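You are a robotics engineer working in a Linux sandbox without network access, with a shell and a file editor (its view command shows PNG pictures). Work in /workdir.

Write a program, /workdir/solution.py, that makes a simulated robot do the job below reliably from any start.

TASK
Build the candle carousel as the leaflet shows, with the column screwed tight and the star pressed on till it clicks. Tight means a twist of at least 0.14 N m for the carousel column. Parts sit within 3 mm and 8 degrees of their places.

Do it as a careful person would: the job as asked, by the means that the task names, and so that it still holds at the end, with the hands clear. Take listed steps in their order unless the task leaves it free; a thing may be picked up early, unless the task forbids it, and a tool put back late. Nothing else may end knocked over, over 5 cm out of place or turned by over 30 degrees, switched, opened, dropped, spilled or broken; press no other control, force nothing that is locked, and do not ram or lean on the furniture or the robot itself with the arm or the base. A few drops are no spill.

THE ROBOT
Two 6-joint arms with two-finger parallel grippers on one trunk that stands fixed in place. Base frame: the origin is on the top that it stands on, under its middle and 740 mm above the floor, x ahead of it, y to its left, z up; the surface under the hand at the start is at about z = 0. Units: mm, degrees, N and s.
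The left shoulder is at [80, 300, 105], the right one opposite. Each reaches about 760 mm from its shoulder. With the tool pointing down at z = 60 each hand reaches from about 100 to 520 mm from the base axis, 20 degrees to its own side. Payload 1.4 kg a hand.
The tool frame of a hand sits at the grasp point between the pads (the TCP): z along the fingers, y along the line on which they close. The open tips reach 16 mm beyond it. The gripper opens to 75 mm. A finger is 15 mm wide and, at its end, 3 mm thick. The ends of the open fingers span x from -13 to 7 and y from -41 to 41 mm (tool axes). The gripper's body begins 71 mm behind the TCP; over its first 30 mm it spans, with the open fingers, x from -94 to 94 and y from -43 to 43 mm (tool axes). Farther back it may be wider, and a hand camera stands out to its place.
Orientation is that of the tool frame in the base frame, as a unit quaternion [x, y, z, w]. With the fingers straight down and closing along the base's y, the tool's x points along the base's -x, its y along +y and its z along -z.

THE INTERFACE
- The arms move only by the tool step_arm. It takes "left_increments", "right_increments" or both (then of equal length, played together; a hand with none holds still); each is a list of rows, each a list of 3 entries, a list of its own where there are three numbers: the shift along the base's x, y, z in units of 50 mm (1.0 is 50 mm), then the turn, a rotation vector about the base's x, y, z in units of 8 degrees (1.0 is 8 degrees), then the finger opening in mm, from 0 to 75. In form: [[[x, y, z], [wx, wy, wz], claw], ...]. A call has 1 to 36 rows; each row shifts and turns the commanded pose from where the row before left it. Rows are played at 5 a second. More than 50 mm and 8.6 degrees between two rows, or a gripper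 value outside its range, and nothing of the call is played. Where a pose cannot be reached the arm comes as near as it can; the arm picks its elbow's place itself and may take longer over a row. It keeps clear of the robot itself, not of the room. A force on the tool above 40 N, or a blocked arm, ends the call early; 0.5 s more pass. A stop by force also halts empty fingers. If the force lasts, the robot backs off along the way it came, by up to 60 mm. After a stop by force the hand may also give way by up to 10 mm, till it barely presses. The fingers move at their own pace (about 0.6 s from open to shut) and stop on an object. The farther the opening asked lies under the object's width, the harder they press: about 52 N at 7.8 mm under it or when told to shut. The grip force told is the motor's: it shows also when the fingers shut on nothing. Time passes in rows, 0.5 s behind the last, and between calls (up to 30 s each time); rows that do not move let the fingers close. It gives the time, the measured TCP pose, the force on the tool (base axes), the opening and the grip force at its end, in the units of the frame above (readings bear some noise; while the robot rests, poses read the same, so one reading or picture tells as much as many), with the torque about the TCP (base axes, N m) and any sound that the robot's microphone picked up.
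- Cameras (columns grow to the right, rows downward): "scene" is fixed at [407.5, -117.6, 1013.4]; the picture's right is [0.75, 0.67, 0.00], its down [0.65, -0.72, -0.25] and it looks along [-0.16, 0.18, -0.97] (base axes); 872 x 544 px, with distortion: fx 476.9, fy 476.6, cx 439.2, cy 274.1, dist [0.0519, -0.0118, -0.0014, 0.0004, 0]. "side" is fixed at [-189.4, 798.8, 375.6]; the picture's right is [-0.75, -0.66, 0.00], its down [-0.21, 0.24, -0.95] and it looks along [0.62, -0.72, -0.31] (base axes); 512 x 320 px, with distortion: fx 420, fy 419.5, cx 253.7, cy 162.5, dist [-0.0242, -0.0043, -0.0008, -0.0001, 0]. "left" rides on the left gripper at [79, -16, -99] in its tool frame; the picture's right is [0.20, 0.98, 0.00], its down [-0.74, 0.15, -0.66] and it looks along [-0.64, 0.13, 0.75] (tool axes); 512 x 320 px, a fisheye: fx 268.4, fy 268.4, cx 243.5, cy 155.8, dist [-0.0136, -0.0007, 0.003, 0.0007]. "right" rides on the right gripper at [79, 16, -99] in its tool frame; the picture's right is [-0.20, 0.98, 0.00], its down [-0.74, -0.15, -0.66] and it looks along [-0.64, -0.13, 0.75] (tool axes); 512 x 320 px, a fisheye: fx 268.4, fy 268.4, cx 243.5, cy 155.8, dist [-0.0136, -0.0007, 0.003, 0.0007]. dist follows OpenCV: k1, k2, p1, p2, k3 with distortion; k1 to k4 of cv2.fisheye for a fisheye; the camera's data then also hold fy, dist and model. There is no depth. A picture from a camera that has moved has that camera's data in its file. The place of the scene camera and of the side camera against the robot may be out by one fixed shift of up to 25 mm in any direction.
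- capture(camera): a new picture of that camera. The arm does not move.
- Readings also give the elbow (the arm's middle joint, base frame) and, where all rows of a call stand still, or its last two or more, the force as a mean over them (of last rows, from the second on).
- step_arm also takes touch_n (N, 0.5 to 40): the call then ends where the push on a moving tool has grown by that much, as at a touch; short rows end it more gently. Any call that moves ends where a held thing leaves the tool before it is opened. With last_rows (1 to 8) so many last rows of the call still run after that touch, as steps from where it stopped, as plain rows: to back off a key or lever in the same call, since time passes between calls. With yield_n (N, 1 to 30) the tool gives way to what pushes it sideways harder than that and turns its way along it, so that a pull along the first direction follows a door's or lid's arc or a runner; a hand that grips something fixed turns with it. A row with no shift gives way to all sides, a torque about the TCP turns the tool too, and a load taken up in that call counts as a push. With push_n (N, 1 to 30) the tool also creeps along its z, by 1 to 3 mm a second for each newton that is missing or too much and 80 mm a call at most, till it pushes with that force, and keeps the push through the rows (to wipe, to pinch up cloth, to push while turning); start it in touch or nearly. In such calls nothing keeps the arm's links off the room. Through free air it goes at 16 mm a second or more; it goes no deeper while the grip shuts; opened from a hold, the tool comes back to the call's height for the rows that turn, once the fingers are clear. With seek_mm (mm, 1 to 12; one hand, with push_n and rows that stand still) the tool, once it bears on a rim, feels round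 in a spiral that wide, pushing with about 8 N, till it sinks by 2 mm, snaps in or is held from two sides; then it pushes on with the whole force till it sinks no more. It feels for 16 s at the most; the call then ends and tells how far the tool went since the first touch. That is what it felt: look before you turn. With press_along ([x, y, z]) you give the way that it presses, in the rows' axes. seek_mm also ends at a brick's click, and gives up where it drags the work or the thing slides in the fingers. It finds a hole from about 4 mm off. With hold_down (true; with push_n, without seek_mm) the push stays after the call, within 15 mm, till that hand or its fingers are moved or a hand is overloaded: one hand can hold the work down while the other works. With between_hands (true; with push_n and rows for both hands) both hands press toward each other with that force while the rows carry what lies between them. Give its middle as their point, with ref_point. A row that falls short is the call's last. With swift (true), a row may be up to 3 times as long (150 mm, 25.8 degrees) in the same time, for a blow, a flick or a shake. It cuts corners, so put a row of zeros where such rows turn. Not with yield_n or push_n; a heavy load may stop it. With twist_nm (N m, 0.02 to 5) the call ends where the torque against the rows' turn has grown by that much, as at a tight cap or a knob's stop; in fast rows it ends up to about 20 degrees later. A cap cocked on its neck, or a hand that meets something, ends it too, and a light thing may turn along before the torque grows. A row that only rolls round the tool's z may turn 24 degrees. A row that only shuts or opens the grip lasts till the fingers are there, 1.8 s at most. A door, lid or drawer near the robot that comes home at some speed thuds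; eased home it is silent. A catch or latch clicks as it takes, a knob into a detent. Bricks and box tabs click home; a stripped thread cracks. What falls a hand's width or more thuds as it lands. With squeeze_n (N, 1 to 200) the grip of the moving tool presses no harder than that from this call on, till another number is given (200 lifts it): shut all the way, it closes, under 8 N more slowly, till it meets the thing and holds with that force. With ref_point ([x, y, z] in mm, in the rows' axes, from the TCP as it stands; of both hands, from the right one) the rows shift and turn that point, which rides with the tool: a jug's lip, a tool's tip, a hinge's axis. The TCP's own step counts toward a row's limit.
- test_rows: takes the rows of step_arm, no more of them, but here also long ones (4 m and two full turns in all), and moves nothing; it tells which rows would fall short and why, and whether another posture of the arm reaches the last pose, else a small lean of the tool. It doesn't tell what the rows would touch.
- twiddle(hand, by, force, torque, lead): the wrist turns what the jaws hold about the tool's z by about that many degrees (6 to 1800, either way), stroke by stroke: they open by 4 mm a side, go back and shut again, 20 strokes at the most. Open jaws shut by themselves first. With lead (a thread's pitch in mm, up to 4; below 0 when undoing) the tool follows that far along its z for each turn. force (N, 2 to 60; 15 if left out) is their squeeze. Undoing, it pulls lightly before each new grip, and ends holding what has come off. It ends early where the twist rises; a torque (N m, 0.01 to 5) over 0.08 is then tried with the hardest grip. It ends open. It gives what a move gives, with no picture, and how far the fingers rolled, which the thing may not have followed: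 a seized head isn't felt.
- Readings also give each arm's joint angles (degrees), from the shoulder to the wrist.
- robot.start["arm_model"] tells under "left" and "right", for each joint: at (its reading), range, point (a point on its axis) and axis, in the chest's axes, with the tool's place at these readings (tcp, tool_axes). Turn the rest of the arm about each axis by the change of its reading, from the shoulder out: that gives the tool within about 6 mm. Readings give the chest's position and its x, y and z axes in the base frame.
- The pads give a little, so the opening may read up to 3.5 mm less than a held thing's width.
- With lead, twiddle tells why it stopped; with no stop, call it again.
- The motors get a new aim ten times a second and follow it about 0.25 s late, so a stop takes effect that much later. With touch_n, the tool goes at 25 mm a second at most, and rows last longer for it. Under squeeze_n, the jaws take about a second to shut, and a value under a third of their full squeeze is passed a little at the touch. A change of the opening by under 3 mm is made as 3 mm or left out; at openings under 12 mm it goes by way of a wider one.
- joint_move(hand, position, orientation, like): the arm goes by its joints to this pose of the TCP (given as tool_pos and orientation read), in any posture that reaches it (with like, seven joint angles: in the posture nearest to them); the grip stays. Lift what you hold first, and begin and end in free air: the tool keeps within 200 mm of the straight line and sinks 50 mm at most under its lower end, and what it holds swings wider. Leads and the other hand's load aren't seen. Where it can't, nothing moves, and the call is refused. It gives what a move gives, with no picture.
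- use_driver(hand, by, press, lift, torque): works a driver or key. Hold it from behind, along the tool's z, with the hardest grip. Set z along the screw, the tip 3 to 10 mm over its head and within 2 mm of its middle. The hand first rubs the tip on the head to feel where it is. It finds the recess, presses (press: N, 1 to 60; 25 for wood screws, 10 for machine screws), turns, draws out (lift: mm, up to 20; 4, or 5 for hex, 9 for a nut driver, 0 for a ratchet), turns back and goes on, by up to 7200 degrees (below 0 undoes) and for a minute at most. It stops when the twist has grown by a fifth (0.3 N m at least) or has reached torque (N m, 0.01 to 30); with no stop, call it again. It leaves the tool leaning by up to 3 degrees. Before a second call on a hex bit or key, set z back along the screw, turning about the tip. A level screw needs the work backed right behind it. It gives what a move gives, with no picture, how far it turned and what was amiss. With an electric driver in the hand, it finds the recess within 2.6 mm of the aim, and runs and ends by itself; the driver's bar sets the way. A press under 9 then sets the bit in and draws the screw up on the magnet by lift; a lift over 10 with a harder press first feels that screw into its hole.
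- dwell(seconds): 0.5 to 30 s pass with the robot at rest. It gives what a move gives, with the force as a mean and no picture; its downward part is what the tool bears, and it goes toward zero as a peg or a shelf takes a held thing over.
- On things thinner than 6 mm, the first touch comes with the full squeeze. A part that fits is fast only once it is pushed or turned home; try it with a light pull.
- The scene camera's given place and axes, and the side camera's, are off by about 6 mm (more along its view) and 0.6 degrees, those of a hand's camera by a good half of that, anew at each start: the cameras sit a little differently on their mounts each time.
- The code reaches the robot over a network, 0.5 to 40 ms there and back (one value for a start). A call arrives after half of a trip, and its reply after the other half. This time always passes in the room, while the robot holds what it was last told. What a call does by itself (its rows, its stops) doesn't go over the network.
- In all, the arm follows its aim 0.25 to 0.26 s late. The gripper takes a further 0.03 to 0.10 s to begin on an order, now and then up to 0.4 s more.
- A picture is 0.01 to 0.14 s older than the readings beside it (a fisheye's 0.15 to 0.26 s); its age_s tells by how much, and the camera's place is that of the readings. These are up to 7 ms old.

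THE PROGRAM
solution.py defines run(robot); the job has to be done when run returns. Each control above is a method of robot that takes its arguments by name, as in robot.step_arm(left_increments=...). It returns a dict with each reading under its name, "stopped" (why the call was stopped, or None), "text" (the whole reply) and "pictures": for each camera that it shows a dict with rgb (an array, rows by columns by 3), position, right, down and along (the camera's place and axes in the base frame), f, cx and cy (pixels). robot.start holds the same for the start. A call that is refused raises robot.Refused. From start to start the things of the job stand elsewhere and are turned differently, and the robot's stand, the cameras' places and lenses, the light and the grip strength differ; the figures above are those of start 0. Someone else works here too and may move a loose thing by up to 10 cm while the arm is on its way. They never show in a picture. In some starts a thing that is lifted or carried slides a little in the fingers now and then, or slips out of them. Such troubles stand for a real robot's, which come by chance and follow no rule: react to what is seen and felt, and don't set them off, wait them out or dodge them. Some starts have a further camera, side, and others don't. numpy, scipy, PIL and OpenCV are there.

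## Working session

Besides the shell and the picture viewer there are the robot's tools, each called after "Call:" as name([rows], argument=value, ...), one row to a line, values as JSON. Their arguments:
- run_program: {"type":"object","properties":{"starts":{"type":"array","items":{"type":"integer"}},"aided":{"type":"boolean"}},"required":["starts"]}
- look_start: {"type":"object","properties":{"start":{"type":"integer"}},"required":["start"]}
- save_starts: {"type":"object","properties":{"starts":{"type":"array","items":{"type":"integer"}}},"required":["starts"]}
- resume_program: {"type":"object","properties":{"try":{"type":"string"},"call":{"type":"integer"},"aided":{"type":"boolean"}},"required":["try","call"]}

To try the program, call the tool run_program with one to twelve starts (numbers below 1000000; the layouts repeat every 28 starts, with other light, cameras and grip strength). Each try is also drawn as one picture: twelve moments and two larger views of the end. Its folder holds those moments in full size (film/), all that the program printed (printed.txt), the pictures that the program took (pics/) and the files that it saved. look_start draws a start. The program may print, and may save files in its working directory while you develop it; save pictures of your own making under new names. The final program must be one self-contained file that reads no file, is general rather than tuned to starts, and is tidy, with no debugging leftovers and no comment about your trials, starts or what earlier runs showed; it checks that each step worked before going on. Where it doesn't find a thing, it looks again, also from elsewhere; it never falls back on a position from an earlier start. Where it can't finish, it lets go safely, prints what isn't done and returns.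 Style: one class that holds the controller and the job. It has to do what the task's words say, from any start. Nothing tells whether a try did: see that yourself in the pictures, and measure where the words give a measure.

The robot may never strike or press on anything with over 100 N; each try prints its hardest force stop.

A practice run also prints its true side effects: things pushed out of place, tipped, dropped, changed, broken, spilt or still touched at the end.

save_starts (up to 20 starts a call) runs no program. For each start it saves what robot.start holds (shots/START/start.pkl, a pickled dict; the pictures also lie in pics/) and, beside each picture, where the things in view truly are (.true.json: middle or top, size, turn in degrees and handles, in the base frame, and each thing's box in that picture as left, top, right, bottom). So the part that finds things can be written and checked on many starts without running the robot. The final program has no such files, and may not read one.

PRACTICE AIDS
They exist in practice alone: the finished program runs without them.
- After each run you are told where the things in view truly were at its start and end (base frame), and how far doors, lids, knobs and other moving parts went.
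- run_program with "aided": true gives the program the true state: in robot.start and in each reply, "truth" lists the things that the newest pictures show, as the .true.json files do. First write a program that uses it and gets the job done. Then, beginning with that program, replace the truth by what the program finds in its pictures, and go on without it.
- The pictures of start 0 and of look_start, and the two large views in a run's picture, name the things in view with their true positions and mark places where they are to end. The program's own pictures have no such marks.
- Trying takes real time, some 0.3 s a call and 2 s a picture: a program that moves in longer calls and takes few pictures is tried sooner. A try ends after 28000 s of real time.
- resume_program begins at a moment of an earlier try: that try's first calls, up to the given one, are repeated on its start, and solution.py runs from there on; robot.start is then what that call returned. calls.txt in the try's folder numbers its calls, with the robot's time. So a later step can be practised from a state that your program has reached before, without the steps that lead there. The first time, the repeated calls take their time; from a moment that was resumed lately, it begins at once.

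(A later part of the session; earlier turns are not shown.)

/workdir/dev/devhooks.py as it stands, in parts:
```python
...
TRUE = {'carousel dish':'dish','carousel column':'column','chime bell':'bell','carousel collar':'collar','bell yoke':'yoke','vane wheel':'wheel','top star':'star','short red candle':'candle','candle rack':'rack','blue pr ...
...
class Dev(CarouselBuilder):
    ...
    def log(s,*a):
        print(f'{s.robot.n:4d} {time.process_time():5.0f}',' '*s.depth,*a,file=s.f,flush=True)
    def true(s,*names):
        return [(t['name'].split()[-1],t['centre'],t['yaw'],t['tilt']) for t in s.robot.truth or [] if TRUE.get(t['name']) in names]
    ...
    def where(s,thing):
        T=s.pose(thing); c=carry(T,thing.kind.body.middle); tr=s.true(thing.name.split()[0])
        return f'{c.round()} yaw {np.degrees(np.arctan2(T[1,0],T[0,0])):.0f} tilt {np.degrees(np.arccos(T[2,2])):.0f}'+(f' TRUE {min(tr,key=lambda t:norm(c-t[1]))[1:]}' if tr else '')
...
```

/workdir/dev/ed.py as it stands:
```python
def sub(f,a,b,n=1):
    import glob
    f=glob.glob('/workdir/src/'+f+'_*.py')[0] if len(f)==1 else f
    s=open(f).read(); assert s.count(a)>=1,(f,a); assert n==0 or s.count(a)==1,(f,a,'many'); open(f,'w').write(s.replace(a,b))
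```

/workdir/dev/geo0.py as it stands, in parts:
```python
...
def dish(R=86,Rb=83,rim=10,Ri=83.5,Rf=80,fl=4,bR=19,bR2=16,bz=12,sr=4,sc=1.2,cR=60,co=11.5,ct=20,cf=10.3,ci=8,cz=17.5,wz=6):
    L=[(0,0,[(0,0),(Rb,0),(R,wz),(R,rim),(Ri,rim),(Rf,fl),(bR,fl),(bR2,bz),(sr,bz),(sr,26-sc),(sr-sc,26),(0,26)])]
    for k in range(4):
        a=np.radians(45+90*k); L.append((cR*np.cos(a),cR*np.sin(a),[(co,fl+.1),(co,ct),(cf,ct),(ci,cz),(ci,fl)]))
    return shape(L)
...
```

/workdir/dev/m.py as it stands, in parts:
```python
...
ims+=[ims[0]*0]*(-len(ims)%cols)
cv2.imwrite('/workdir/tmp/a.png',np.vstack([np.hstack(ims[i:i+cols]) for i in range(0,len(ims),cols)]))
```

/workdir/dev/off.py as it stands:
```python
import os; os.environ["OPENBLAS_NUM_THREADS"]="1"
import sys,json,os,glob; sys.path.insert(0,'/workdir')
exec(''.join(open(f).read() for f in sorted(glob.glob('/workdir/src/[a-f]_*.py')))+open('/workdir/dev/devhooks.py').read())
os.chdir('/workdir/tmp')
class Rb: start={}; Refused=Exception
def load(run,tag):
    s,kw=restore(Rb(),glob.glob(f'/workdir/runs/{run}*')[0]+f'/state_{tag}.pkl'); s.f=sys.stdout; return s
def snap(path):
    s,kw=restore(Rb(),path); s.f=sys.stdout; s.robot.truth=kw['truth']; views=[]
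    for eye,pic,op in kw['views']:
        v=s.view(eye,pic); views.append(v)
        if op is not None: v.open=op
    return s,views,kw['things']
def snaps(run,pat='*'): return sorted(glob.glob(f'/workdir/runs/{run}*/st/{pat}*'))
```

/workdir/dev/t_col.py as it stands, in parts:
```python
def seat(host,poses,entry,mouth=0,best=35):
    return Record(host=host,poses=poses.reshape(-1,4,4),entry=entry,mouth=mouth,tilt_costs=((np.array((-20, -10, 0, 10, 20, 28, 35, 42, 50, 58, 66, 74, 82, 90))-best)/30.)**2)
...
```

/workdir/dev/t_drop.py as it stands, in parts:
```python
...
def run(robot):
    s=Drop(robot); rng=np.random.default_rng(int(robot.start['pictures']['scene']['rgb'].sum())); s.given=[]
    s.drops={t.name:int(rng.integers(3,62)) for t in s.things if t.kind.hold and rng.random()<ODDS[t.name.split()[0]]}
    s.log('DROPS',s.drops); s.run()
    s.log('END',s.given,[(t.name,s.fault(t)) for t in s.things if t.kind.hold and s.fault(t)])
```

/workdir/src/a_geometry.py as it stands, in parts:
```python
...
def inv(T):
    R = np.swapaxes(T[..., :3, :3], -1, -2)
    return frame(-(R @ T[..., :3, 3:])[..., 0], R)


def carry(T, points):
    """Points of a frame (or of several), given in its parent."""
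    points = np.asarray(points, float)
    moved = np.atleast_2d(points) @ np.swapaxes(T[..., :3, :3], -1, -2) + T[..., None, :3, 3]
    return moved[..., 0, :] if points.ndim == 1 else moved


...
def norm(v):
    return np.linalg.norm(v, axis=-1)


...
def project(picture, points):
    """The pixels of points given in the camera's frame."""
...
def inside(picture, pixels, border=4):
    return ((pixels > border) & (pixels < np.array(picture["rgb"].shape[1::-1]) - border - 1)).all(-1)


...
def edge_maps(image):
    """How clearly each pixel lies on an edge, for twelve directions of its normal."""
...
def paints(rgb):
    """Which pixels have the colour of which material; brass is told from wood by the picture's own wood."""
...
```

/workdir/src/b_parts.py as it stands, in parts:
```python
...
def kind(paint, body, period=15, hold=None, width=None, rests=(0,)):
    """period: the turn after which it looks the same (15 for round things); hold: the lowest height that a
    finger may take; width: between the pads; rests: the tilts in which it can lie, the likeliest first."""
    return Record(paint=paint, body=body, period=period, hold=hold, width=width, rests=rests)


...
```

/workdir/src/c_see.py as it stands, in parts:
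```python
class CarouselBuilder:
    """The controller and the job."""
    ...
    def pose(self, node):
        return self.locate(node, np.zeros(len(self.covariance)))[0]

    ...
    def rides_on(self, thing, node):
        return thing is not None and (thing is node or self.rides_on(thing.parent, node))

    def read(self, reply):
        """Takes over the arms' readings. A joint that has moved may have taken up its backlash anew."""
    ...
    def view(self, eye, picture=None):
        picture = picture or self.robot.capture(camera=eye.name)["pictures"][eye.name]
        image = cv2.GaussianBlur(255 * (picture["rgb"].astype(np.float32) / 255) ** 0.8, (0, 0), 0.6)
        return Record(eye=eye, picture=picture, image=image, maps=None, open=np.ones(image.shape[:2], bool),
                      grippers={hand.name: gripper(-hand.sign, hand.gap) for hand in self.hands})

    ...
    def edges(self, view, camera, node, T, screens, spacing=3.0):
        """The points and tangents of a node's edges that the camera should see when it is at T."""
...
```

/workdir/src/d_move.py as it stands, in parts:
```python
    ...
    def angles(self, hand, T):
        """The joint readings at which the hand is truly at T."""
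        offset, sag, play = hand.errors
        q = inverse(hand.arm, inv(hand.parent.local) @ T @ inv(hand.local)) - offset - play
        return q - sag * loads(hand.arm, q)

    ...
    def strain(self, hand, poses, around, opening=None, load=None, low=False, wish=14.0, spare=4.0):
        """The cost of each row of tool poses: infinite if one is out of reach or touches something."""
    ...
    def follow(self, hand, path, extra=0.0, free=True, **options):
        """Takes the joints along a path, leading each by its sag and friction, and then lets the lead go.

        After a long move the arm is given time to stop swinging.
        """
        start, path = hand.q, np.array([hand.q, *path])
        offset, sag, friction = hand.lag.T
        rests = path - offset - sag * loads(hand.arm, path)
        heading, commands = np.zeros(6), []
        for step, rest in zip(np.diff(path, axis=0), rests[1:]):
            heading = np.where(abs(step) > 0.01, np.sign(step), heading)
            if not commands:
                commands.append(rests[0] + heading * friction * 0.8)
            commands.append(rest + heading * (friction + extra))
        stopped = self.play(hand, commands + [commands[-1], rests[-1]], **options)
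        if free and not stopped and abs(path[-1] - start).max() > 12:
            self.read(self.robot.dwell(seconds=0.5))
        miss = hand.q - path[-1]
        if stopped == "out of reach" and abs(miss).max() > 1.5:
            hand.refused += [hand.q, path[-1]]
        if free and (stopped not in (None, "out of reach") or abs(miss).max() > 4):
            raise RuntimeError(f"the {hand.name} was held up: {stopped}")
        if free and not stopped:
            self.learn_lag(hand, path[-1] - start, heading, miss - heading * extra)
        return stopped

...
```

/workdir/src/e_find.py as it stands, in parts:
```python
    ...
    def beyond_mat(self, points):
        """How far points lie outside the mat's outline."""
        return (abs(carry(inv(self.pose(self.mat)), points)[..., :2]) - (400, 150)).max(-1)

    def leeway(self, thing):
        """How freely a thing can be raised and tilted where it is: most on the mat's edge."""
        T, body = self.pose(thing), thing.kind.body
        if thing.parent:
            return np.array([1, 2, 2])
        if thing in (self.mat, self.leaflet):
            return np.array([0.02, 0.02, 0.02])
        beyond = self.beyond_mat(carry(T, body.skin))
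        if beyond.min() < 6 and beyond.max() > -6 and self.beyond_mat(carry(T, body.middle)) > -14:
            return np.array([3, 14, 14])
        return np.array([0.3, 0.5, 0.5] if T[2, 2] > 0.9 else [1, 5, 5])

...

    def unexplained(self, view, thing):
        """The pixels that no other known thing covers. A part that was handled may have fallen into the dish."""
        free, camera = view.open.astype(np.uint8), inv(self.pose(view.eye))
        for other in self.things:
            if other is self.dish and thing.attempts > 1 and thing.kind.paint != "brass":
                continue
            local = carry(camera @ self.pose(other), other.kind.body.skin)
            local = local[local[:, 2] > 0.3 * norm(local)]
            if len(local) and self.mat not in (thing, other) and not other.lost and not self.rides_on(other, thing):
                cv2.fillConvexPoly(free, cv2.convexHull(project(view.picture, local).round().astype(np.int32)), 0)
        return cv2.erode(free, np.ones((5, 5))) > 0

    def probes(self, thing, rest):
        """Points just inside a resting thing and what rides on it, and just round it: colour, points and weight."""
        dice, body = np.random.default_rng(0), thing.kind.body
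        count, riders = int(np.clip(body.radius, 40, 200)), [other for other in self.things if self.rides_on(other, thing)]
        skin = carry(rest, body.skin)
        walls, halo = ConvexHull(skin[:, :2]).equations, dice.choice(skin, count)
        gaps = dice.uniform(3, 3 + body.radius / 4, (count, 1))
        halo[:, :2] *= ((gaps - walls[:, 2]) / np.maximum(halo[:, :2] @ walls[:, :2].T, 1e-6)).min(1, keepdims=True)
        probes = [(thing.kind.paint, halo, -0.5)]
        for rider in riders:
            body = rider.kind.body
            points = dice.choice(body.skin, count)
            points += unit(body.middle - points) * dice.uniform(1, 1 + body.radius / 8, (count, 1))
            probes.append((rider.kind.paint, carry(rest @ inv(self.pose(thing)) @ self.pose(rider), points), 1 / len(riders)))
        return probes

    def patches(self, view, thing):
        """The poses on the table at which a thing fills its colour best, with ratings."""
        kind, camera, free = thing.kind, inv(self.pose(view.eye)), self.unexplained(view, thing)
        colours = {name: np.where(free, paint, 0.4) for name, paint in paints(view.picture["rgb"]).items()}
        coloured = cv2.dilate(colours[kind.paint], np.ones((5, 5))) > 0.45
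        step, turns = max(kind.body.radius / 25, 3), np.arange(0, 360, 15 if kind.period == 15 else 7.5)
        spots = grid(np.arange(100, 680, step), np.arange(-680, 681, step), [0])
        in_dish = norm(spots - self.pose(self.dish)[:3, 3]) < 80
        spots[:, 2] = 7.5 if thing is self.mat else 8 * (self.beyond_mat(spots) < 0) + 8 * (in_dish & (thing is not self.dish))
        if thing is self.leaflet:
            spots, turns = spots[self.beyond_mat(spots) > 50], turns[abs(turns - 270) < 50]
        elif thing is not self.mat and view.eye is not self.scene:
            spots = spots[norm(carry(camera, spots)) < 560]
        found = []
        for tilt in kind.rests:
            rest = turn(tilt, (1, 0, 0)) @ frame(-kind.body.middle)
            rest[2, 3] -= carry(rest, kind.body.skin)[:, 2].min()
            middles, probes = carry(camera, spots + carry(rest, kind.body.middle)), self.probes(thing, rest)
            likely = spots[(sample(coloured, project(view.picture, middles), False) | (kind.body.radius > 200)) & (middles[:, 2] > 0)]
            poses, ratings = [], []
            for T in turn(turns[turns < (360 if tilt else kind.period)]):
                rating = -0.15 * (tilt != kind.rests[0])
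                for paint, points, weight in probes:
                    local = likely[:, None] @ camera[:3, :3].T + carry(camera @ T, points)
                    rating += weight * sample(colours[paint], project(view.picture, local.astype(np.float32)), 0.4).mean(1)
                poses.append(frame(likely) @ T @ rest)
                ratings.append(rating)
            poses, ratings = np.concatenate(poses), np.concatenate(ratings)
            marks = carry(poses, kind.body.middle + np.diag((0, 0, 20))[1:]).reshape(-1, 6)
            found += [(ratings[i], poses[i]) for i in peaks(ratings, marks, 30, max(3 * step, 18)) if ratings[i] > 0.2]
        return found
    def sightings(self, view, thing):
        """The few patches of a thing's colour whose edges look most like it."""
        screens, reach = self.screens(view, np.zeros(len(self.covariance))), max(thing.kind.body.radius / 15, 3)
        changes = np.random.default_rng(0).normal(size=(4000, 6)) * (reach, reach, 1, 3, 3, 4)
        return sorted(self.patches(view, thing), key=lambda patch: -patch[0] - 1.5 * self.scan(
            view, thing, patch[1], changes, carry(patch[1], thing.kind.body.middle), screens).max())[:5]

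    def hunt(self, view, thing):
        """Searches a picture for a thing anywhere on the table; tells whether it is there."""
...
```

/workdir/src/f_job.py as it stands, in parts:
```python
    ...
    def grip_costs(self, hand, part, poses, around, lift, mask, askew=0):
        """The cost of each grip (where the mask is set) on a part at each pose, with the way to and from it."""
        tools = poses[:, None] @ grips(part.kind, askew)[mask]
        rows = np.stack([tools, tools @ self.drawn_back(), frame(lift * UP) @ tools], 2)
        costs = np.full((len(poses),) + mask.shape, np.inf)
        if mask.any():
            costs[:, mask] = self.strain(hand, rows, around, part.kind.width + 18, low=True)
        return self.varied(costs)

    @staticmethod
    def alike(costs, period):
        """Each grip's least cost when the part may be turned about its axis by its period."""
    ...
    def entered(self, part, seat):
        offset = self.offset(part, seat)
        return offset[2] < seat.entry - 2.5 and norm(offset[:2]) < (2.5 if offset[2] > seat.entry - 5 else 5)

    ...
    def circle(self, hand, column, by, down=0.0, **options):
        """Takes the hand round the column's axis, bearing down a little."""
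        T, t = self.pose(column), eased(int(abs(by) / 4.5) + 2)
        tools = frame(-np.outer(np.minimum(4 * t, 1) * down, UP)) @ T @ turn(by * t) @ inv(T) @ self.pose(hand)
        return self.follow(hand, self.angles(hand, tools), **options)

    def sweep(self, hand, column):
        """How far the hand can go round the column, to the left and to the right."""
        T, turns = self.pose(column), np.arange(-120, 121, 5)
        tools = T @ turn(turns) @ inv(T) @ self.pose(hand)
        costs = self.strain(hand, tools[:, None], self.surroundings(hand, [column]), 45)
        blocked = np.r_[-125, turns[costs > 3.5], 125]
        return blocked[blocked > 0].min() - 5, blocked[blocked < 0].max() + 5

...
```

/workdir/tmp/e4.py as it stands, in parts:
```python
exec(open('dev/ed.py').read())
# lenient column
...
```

```bash
cd /workdir && python - <<'E'
exec(open('dev/ed.py').read())
sub('d','''        offset, sag, friction = hand.lag.T
        rests = path''','''        if abs(np.diff(path, axis=0)).max() > 25:
            raise RuntimeError(f"out of the {hand.name}'s reach")
        offset, sag, friction = hand.lag.T
        rests = path''')
sub('f','''        blocked = np.r_[-125, turns[costs > 3.5], 125]''','''        blocked = np.r_[-125, turns[(costs > 3.5) | (self.angles(hand, tools)[:, 2] < 55)], 125]''')
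sub('f','''        return offset[2] < seat.entry - 2.5 and norm''','''        return -15 < offset[2] < seat.entry - 2.5 and norm''')
sub('f','''        if mask.any():
            costs[:, mask] = self.strain(hand, rows, around, part.kind.width + 18, low=True)
''','''        if mask.any():
            opened = self.strain(hand, rows, around, part.kind.width + 18, low=True)
            fit = np.isfinite(opened)
            opened[fit] += self.strain(hand, tools[fit][:, None], around, part.kind.width, low=True, spare=3) / 20
            costs[:, mask] = opened
''')
E
cat > dev/dbench.py <<'E'
exec(open('/workdir/dev/off.py').read())
def hone(path):
    t0=time.time(); s,(v,),(th,)=snap(path); s.f=open('/dev/null','w'); v.n=0
    if th.attempts<2: return None
    k=th.name.split()[0]; run=path.split('/st/')[0]
    tr=[t for t in s.robot.truth if TRUE.get(t['name'])==k]; dish=[t for t in s.robot.truth if TRUE.get(t['name'])=='dish']
    off=(carry(s.pose(s.dish),s.dish.kind.body.middle)-dish[0]['centre']) if dish else np.zeros(3)
    if norm(off)>25: off=off*0
    others=[carry(s.pose(o),o.kind.body.middle) for o in s.things if o.kind is th.kind and o is not th and not o.lost]
    tr=[t for t in tr if all(norm(o-off-t['centre'])>15 for o in others)]
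    cam=inv(s.pose(v.eye)); vis=[t for t in tr if inside(v.picture,project(v.picture,carry(cam,t['centre']+off)),25) and (v.eye is s.scene or norm(carry(cam,t['centre']+off))<420)]
    s.fits=[]; r=CarouselBuilder.hunt(s,v,th); sc=np.array([f.scores[th.name] for f in s.fits]).reshape(-1,4).max(1)
    Q=s.pose(th); c=carry(Q,th.kind.body.middle); tilt=np.degrees(np.arccos(Q[2,2]))
    e=min([(norm(c-off-t['centre']),tilt-t['tilt']) for t in tr],default=(99,99))
    res='ok' if r and e[0]<16 and abs(e[1])<15 else 'WRONG' if r else 'miss' if vis else '-'
    return res,f"{run[-11:]} {os.path.basename(path)[:4]}{v.eye.name[0]} {k} {res} {sc} "+(f"e {e[0]:.0f} {e[1]:.0f}" if r else '')+f' {getattr(s,"note","")} {time.time()-t0:.0f}s',run[-11:]+' '+k
if __name__=='__main__':
    from multiprocessing import Pool; from collections import Counter,defaultdict
    cv2.setNumThreads(1); N=int(os.environ.get('N',14)); paths=[]; seen=Counter()
    for c in snaps('03[5-9]','*hunt_*')+snaps('04','*hunt_*'):
        if not all(a in c for a in sys.argv[1:]) or any(x in c for x in ('036_start20','036_start19')): continue
        drops=[(int(l.split()[0]),l) for l in open(c.split('/st/')[0]+'/log.txt') if '!!' in l]
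        n=int(os.path.basename(c)[:4]); key=(c.split('/st/')[0],c.split('_')[-1])
        if not drops or n<drops[0][0]: continue
        if seen[key]<N: paths.append(c); seen[key]+=1
    tally=defaultdict(list)
    with Pool(2) as p:
        for r in p.imap(hone,paths):
            if r:
                tally[r[2]].append(r[0][0])
                if os.environ.get('V') and r[0]!='-' or r[0]=='WRONG': print(r[1],flush=True)
    for k,t in tally.items(): print(k,''.join(t))
E
time python dev/dbench.py
```

```text
036_start16 0119s column WRONG [0.5  0.49 0.51 0.51 0.2 ] e 75 -97  10s
/035_start3 yoke -o
/035_start7 yoke o
/035_start8 column mm---mm-m-m---
036_start12 candle o
036_start12 wheel mm----------m
036_start14 star o
036_start15 column o
036_start15 candle moo
036_start15 yoke mmm---mmmmmm-
036_start16 column m-Wmmmmmmm-m--
036_start17 bell mommmmmommomm
036_start17 star o
036_start18 column o
036_start18 candle o
036_start18 yoke o
036_start18 bell mmmm-mmmoooo
036_start18 collar oooo
036_start18 star o
real	2m3.310s
user	3m32.198s
sys	0m7.271s
```

```bash
cd /workdir && python - <<'E'
exec(open('dev/ed.py').read())
sub('e','''    def unexplained(self, view, thing):
        """The pixels that no other known thing covers. A part that was handled may have fallen into the dish."""
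        free, camera = view.open.astype(np.uint8), inv(self.pose(view.eye))
        for other in self.things:
            if other is self.dish and thing.attempts > 1 and thing.kind.paint != "brass":
                continue
            local = carry(camera @ self.pose(other), other.kind.body.skin)
            local = local[local[:, 2] > 0.3 * norm(local)]
            if len(local) and self.mat not in (thing, other) and not other.lost and not self.rides_on(other, thing):
                cv2.fillConvexPoly(free, cv2.convexHull(project(view.picture, local).round().astype(np.int32)), 0)
        return cv2.erode(free, np.ones((5, 5))) > 0
''','''    def cover(self, view, thing, points, radius=None):
        """The pixels within the outline of some points of a thing, or within a radius of any of them."""
        local, mask = carry(inv(self.pose(view.eye)) @ self.pose(thing), points), np.zeros(view.open.shape, np.uint8)
        local = local[local[:, 2] > 0.3 * norm(local)]
        pixels = project(view.picture, local).round().astype(np.int32)
        if radius:
            for pixel, distance in zip(pixels.tolist(), norm(local)):
                cv2.circle(mask, pixel, int(radius * view.picture["f"] / distance), 1, -1)
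        elif len(pixels):
            cv2.fillConvexPoly(mask, cv2.convexHull(pixels), 1)
        return cv2.dilate(mask, np.ones((5, 5))) > 0

    def colours(self, view, thing):
        """Which pixels have which paint; those that another known thing covers tell nothing.

        A part that has been handled may have fallen into the dish, where brass shows only by its shading.
        """
        colours, known = paints(view.picture["rgb"]), ~view.open
        for other in self.things:
            if other.lost or self.mat in (thing, other) or self.rides_on(other, thing):
                continue
            skin = other.kind.body.skin
            if other is self.dish and thing.attempts > 1:
                shaded = np.clip(cv2.GaussianBlur(edge_maps(view.image).max(0), (0, 0), 2) * 5 - 0.5, 0, 1)
                colours["brass"] = np.where(self.cover(view, other, skin), shaded, colours["brass"])
                if thing.kind.paint == "brass":
                    known |= self.cover(view, other, skin[(skin[:, 2] > 8.15) | (norm(skin) > 75)], 3)
            else:
                known |= self.cover(view, other, skin)
        return {name: np.where(known, 0.4, paint) for name, paint in colours.items()}
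''')
sub('e','''        kind, camera, free = thing.kind, inv(self.pose(view.eye)), self.unexplained(view, thing)
        colours = {name: np.where(free, paint, 0.4) for name, paint in paints(view.picture["rgb"]).items()}
''','''        kind, camera, colours = thing.kind, inv(self.pose(view.eye)), self.colours(view, thing)
''')
E
cat > tmp/z3.py <<'E'
exec(open('/workdir/dev/off.py').read())
ims=[]
for a in sys.argv[1:]:
    run,pat=a.split(':'); p=snaps(run,f'{int(pat):04d}*hunt')[0]
    s,views,(th,)=snap(p); v=views[0]; print(p.split('/')[-1],s.true(th.name.split()[0]),s.true('dish'),s.pose(s.dish)[:2,3].round())
    f=lambda r,T: f"{r:.2f} {carry(T,th.kind.body.middle).round()} ax {T[:3,2].round(1)} {T[:3,0].round(1)}"
    im=v.picture['rgb'][...,::-1].copy(); cam=s.pose(v.eye)
    for k,(r,T) in enumerate(s.sightings(v,th)):
        if os.environ.get('V'): print('  sight',f(r,T))
        for u in project(v.picture,carry(inv(cam),s.edges(v,cam,th,T,[])[0])): cv2.circle(im,u.round().astype(int).tolist(),0,[(0,255,0),(255,255,0),(255,0,255),(255,0,255),(255,0,255)][min(k,4)],-1)
    ims.append(cv2.resize(np.vstack([im[::-1,::-1],np.uint8(255*s.colours(v,th)[th.kind.paint])[::-1,::-1,None].repeat(3,2)]),(512,640)))
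cv2.imwrite('/workdir/tmp/a.png',np.hstack(ims))
E
ls runs/036_start15/st | grep hunt_yoke | head -8 | tr '\n' ' '; ls runs/036_start18/st | grep hunt_bell | tr '\n' ' '; python tmp/z3.py 035_start8:101 036_start15:$(ls runs/036_start15/st | grep hunt_yoke | sed -n 2p | cut -c1-4 | sed 's/^0*//') 036_start16:127
```

```text
0027_0_hunt_yoke.pkl 0603_0_hunt_yoke.pkl 0627_0_hunt_yoke.pkl 0632_0_hunt_yoke.pkl 0644_0_hunt_yoke.pkl 0647_0_hunt_yoke.pkl 0650_0_hunt_yoke.pkl 0653_0_hunt_yoke.pkl 0031_0_hunt_bell.pkl 0031_0_hunt_bell2.pkl 0525_0_hunt_bell.pkl 0547_0_hunt_bell.pkl 0552_0_hunt_bell.pkl 0568_0_hunt_bell.pkl 0573_0_hunt_bell.pkl 0578_0_hunt_bell.pkl 0583_0_hunt_bell.pkl 0586_0_hunt_bell.pkl 0589_0_hunt_bell.pkl 0592_0_hunt_bell.pkl 0595_0_hunt_bell.pkl 0598_0_hunt_bell.pkl 0601_0_hunt_bell.pkl 0606_0_hunt_bell2.pkl 0101_0_hunt_column.pkl [('column', [288.0, -5.0, 105.0], -92.0, 0)] [('dish', [311.0, -28.0, 21.0], -13.0, 0)] [307. -23.]
0603_0_hunt_yoke.pkl [('yoke', [291.0, -79.0, 23.0], 76.0, 0)] [('dish', [361.0, 51.0, 21.0], -91.0, 0)] [368.  41.]
0127_0_hunt_column.pkl [('column', [310.0, -30.0, 22.0], -41.0, 97)] [('dish', [340.0, 100.0, 21.0], -90.0, 0)] [342. 101.]
```

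View /workdir/tmp/a.png

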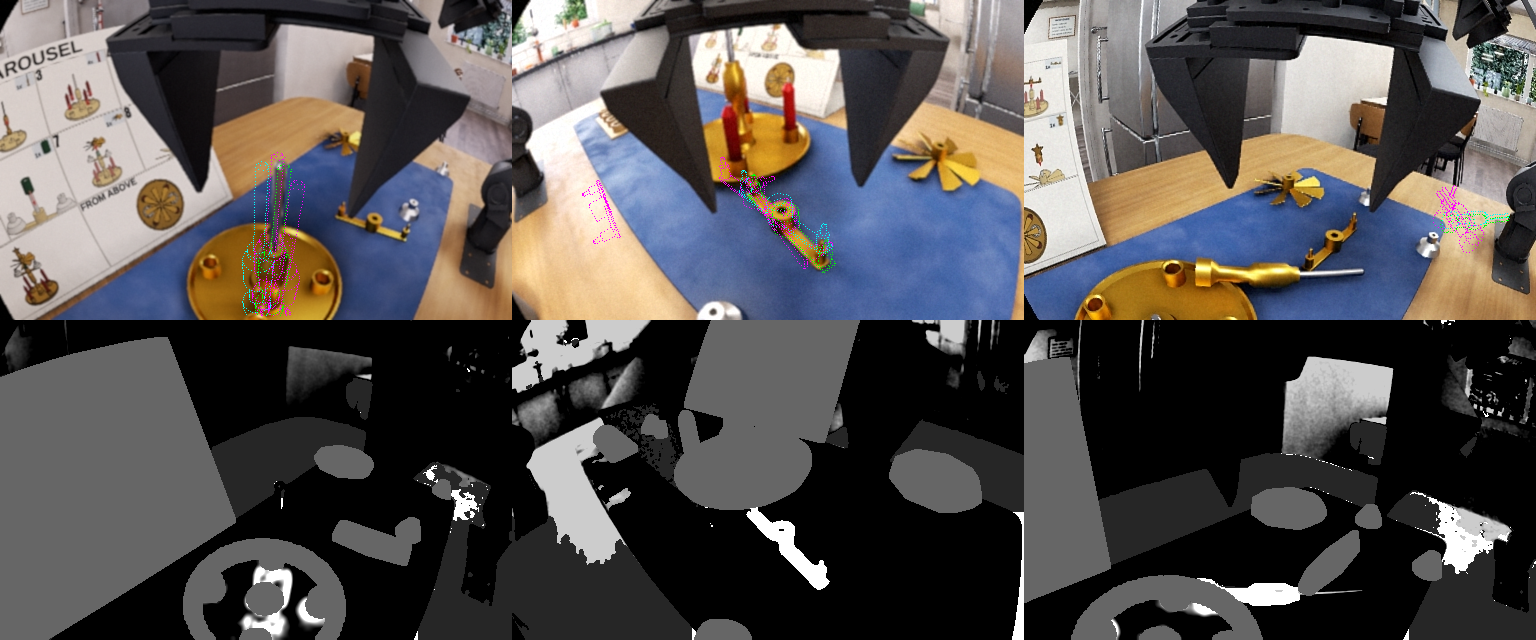

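```bash
cd /workdir && python - <<'E'
exec(open('dev/ed.py').read())
sub('e','''        """How freely a thing can be raised and tilted where it is: most on the mat's edge."""
        T, body = self.pose(thing), thing.kind.body
        if thing.parent:
            return np.array([1, 2, 2])
        if thing in (self.mat, self.leaflet):
            return np.array([0.02, 0.02, 0.02])
        beyond = self.beyond_mat(carry(T, body.skin))
''','''        """How freely a thing can be raised and tilted where it is: most on the mat's edge or on another thing."""
        T, body = self.pose(thing) if T is None else T, thing.kind.body
        if thing.parent:
            return np.array([1, 2, 2])
        if thing in (self.mat, self.leaflet):
            return np.array([0.02, 0.02, 0.02])
        skin = carry(T, body.skin)
        if thing.attempts > 1 and any(np.isfinite(
                cKDTree(carry(self.pose(other), other.kind.body.skin)[:, :2]).query(skin[:, :2], distance_upper_bound=3)[0]).any()
                for other in self.things if other not in (thing, self.mat) and not other.parent and not other.lost):
            return np.array([5, 10, 10])
        beyond = self.beyond_mat(skin)
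''')
sub('e','def leeway(self, thing):','def leeway(self, thing, T=None):')
sub('e','''            points = dice.choice(body.skin, count)
''','''            points = dice.choice(body.skin[:: 1] if rider is not self.column else body.skin[body.skin[:, 2] < 100], count)
''')
sub('e','''                rating = -0.15 * (tilt != kind.rests[0])
''','''                rating = -0.15 * (tilt != kind.rests[0] and thing.attempts < 2)
                if view.eye is not self.scene and kind.hold:
                    rating -= np.maximum(norm(carry(camera, likely)) - 350, 0) / 700
''')
E
V=1 python dev/dbench.py | cut -c1-100
```

```text
/035_start3 0391l yoke ok [0.43 0.54 0.53 0.47 0.44] e 7 -2  4s
/035_start7 0371r yoke ok [0.75 0.75 0.32 0.31 0.75] e 2 0  4s
/035_start8 0101l column miss [0.45 0.44 0.44 0.24 0.26]   3s
/035_start8 0111s column ok [0.81 0.81 0.81 0.81 0.81] e 1 0  2s
/035_start8 0122l column ok [0.63 0.63 0.25 0.63 0.26] e 1 0  3s
/035_start8 0124l column miss [0.26 0.2  0.22 0.22 0.35]   2s
/035_start8 0129r column miss [0.17 0.31 0.17 0.18 0.1 ]   2s
/035_start8 0134l column miss [0.1  0.29 0.34 0.23 0.21]   2s
036_start12 0349l candle ok [0.43 0.46 0.69 0.47 0.45] e 15 9  1s
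036_start12 0692r wheel miss [0.12 0.14 0.15 0.18 0.15]   2s
036_start12 0698s wheel miss [0.25 0.26 0.21 0.2  0.25]   2s
036_start12 0745r wheel miss [0.4  0.1  0.09 0.31 0.1 ]   2s
036_start14 0647l star ok [0.59 0.58 0.29 0.22 0.3 ] e 1 -4  2s
036_start15 0090r column ok [0.61 0.34 0.3  0.61 0.28] e 3 0  2s
036_start15 0370l candle ok [0.65 0.44 0.39 0.38 0.3 ] e 13 6  2s
036_start15 0375r candle WRONG [0.47 0.48 0.54 0.5  0.78] e 19 8  1s
036_start15 0504l candle ok [0.57 0.47 0.53 0.49 0.51] e 6 0  2s
036_start15 0627r yoke miss [0.53 0.45 0.43 0.42 0.46]   5s
036_start15 0632l yoke miss [0.49 0.46 0.37 0.56 0.46]   4s
036_start15 0644s yoke ok [0.46 0.36 0.62 0.4  0.41] e 5 -1  5s
036_start15 0650r yoke ok [0.6  0.77 0.61 0.38 0.34] e 11 -2  3s
036_start15 0656r yoke ok [0.59 0.3  0.6  0.59 0.31] e 4 -0  7s
036_start15 0659r yoke miss [0.09 0.28 0.26 0.27 0.05]   5s
036_start15 0662r yoke WRONG [0.18 0.35 0.26 0.35 0.58] e 32 -0  4s
036_start15 0667l yoke miss [0.34 0.56 0.27 0.27 0.31]   2s
036_start15 0670l yoke miss [0.01 0.01 0.03 0.08 0.09]   8s
036_start15 0673l yoke miss [0.16 0.21 0.78 0.48 0.47]   3s
036_start16 0102l column miss [0.53 0.53 0.54 0.54 0.44]   3s
036_start16 0119s column WRONG [0.5  0.48 0.5  0.5  0.19] e 75 -97  12s
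036_start16 0122r column miss [0.49 0.45 0.49 0.47 0.58]   3s
036_start16 0127l column ok [0.61 0.61 0.6  0.61 0.27] e 1 -0  3s
036_start16 0132r column miss [0.43 0.39 0.4  0.42 0.41]   3s
036_start16 0137l column ok [0.61 0.6  0.6  0.6  0.6 ] e 1 -1  3s
036_start16 0142r column miss [0.4  0.41 0.32 0.4  0.38]   3s
036_start16 0147l column miss [0.49 0.49 0.45 0.53 0.58]   2s
036_start16 0150l column ok [0.62 0.61 0.61 0.59 0.59] e 1 -1  3s
036_start16 0160l column ok [0.73 0.38 0.31 0.35 0.24] e 1 -1  2s
036_start17 0586r bell miss [0.17 0.01 0.31 0.18 0.24]   2s
036_start17 0599s bell ok [0.66 0.63 0.55 0.44 0.4 ] e 12 1  4s
036_start17 0602l bell miss [0.41 0.31 0.36 0.25 0.3 ]   2s
036_start17 0605l bell miss [0.51 0.21 0.48 0.52 0.25]   3s
036_start17 0608l bell miss [0.36 0.35 0.28 0.22 0.3 ]   2s
036_start17 0611l bell ok [0.32 0.63 0.41 0.26 0.32] e 3 -2  3s
036_start17 0614l bell ok [0.31 0.27 0.26 0.66 0.49] e 2 0  3s
036_start17 0619r bell ok [0.59 0.69 0.33 0.78 0.56] e 2 -4  3s
036_start17 0624l bell WRONG [0.62 0.54 0.23 0.31 0.44] e 91 -8  3s
036_start17 0628l bell ok [0.31 0.61 0.26 0.26 0.62] e 3 2  3s
036_start17 0641s bell ok [0.66 0.55 0.53 0.49 0.38] e 12 0  5s
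036_start17 0644l bell miss [0.4  0.34 0.45 0.2  0.21]   3s
036_start17 0647l bell miss [0.42 0.27 0.31 0.14 0.26]   3s
036_start17 0795l star ok [0.65 0.29 0.66 0.37 0.43] e 4 -0  2s
036_start18 0098r column ok [0.69 0.69 0.28 0.35 0.34] e 1 0  2s
036_start18 0398l candle ok [0.67 0.69 0.48 0.49 0.71] e 2 0  2s
036_start18 0471l yoke ok [0.79 0.52 0.42 0.48 0.79] e 1 0  3s
036_start18 0547l bell miss [0.34 0.6  0.27 0.43 0.57]   2s
036_start18 0552r bell miss [0.45 0.45 0.49 0.48 0.22]   3s
036_start18 0568s bell miss [0.41 0.4  0.42 0.47 0.38]   4s
036_start18 0573l bell ok [0.33 0.41 0.28 0.71 0.45] e 3 1  2s
036_start18 0583l bell ok [0.61 0.41 0.32 0.37 0.28] e 2 0  2s
036_start18 0586l bell miss [0.35 0.25 0.59 0.   0.  ]   1s
036_start18 0589l bell ok [0.68 0.67 0.54 0.45 0.39] e 2 2  1s
036_start18 0592l bell ok [0.44 0.7  0.32 0.32 0.49] e 2 0  2s
036_start18 0595l bell ok [0.63 0.57 0.32 0.39 0.42] e 3 2  1s
036_start18 0598l bell ok [0.68 0.26 0.37 0.3  0.69] e 2 0  2s
036_start18 0601l bell ok [0.64 0.33 0.37 0.43 0.38] e 2 2  2s
036_start18 0683l collar ok [0.67 0.44 0.28 0.2  0.67] e 2 0  2s
036_start18 0699l collar ok [0.63 0.45 0.33 0.53 0.62] e 1 1  1s
036_start18 0714l collar ok [0.62 0.32 0.5  0.61 0.32] e 3 1  1s
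036_start18 0729l collar ok [0.69 0.54 0.61 0.57 0.43] e 1 1  2s
036_start18 0937r star ok [0.72 0.29 0.32 0.29 0.68] e 1 -3  3s
/035_start3 yoke -o
/035_start7 yoke o
/035_start8 column mo---om-m-m---
036_start12 candle o
036_start12 wheel mm----------m
036_start14 star o
036_start15 column o
036_start15 candle oWo
036_start15 yoke mmo-o-omWmmm-
036_start16 column m-Wmomommo-o--
036_start17 bell mommmoooWoomm
036_start17 star o
036_start18 column o
036_start18 candle o
036_start18 yoke o
036_start18 bell mmmo-omooooo
036_start18 collar oooo
036_start18 star o
```

```bash
cd /workdir && python tmp/z3.py 036_start15:627 036_start15:632 036_start17:605 036_start18:547 >/dev/null
```

```text
(no output)
```

View /workdir/tmp/a.png

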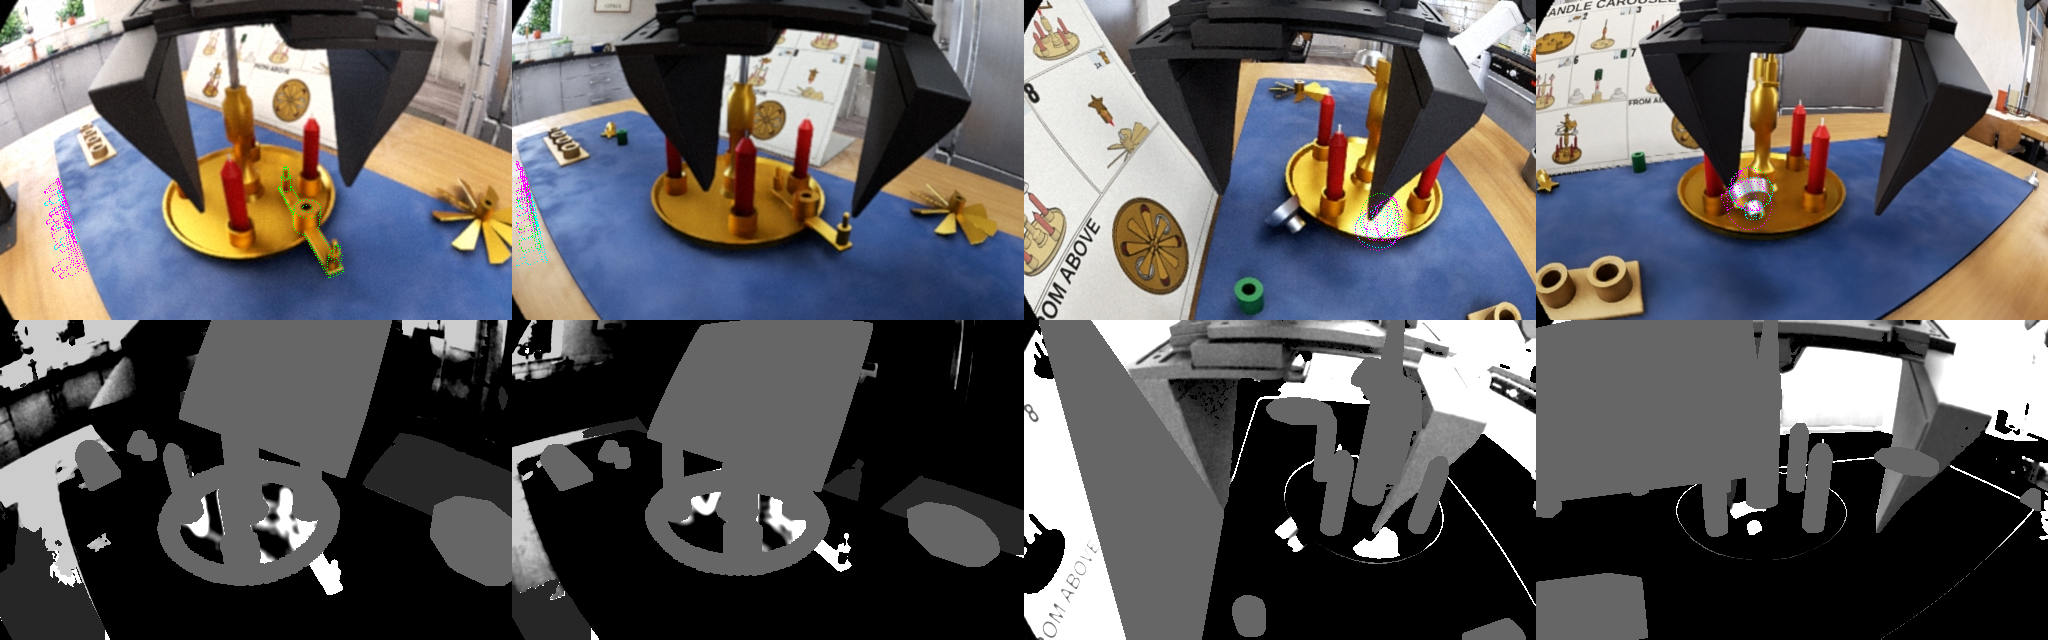

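```bash
cd /workdir && grep -A130 "DROP wheel" runs/036_start12/log.txt | grep -v "trim\|look mat" | cut -c1-150 | awk 'NR<22 || NR>70' | head -60
```

```text
 676   181    DROP wheel [318.  89. 210.] seat [-0. -1. 46.]
 677   181    !! RuntimeError('the left hand was held up: the held thing left the tool') 
 677   181  > back_off
 678   181  > mount wheel
 678   181   > find wheel
 684   181    look wheel:0.08/406 candle 2:0.37/19 yoke:0.36/40 column:0.34/109 sur 0 AMISS wheel
 684   182    recover wheel False [0.22 0.14 0.13 0.1 ] 321 moved [0. 0. 0.] [0. 0. 0.]
 684   182    > find column
 687   182     look column:0.48/130 candle 4:0.39/57 collar:0.16/11 sur 2
 692   183    look wheel:0.14/403 sur 2 AMISS wheel
 692   183    recover wheel False [0.2  0.25 0.22 0.14] 364 moved [0. 0. 0.] [0. 0. 0.]
 692   185    hunt wheel right False [0.12 0.14 0.15 0.15 0.14] [318.  90. 176.] yaw 45 tilt 0 TRUE ([331.0, 87.0, 205.0], 157.0, 34)
 692   185    > overview
 698   188    hunt wheel scene False [0.17 0.23 0.14 0.23 0.18] [318.  90. 176.] yaw 45 tilt 0 TRUE ([331.0, 87.0, 205.0], 157.0, 34)
 704   189    look  sur 2 AMISS wheel
 704   189    recover wheel False [0. 0. 0. 0.] 0 moved [0. 0. 0.] [0. 0. 0.]
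 704   191    hunt wheel left False [0.24 0.28 0.2  0.14 0.22] [318.  90. 176.] yaw 45 tilt 0 TRUE ([331.0, 87.0, 205.0], 157.0, 34)
 709   192    look wheel:0.20/14 sur 3 AMISS wheel
 709   192    recover wheel False [0.39 0.35 0.37 0.2 ] 17 moved [0. 0. 0.] [0. 0. 0.]
 709   194    hunt wheel right False [0.2  0.17 0.23 0.22 0.16] [317.  90. 176.] yaw 45 tilt 0 TRUE ([331.0, 87.0, 205.0], 157.0, 34)
 714   195    look candle:0.33/27 sur 2 AMISS wheel
 784   231    look star:0.45/180 sur 1
 784   232   plan star right tilt 82 stop None
 784   232   > pick right hand star
 791   232    recover star True [0.64 0.6  0.63 0.63] 154 moved [-0.1  0.   0. ] [-2.2  0.6  0.6]
 791   232    look star:0.61/153 sur 5
 793   233    look star:0.63/175 sur 2
 796   233    look star:0.53/188 sur 2
 797   233    grip star gap 17.5 pad in part [ 0.  -0.1  2.7]
 797   233   > lift right hand
 799   233    look star:0.52/84 sur 2
 799   233   > come_over right hand
 802   233    look star:0.53/83 sur 1
 806   234    look column:0.56/77 star:0.59/146 candle:0.00/9 collar:0.36/8 sur 5
 808   234   > enter right hand
 810   235    recover star True [0.62 0.62 0.62 0.62] 149 moved [0.2 0.3 0.1] [ 0.4 -0.1  0.4]
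 810   236    look column:0.48/90 star:0.63/150 candle:0.00/9 wheel:0.29/680 sur 4
 810   236    offset [-0.2 -0.5 22.2] rot [ 0.1 -0.   0.3] F [-0.2 -0.4  0.3] [('star', [328.0, 92.0, 240.0], 124.0, 1)]
 813   236    look column:0.49/89 star:0.61/152 candle:0.00/9 wheel:0.28/632 sur 3
 813   236    offset [-1.1  2.  13.9] rot [ 0.5 -0.6  0.5] F [0.  0.2 0.1] [('star', [327.0, 90.0, 232.0], 124.0, 1)]
 817   237    look column:0.60/46 star:0.50/132 candle:0.00/9 candle 3:0.40/15 wheel:0.29/562 sur 5
 817   237    offset [-0.2  0.5 -1.3] rot [1.4 0.2 0.7] F [0.1 0.  3.9] [('star', [328.0, 92.0, 217.0], 124.0, 2)]
 817   237   > lower right hand
 820   238    look column:0.60/46 star:0.50/120 candle:0.00/9 candle 3:0.40/15 sur 4
 820   238    offset [ 0.  -0.4 -1. ] rot [-0.6 -0.3  0.4] F [-2.  -5.3 -2.2] [('star', [328.0, 92.0, 217.0], 123.0, 1)]
 820   238   > release right hand column
 824   238   look column:0.60/47 star:0.65/225 candle:0.00/9 sur 4
 824   238   offset [ 0.3  0.  -2. ] rot [-1.1 -0.3  4.2] F  [('star', [327.0, 92.0, 216.0], 128.0, 0)]
 824   238  > mount star
 824   238   > find star
 830   239    look star:0.51/120 dish:0.23/9 collar:0.35/9 sur 1
 830   239   plan star left tilt 58 stop None
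 830   239   > pick left hand star
 834   239    recover star True [0.5  0.5  0.49 0.5 ] 145 moved [-0.  -0.1 -0. ] [0.5 0.1 2.9]
 834   239    look star:0.52/145 sur 0
 836   239    look star:0.50/171 sur 1
 840   240    look star:0.39/183 collar:0.28/6 sur 1 AMISS star
 840   240    recover star True [0.49 0.49 0.49 0.5 ] 184 moved [-0.2 -0.   0.1] [1.  0.6 4.2]
 841   240    grip star gap 5.2 pad in part [-0.5  0.  33.5]
 845   240   look column:0.64/52 star:0.57/199 sur 3
```

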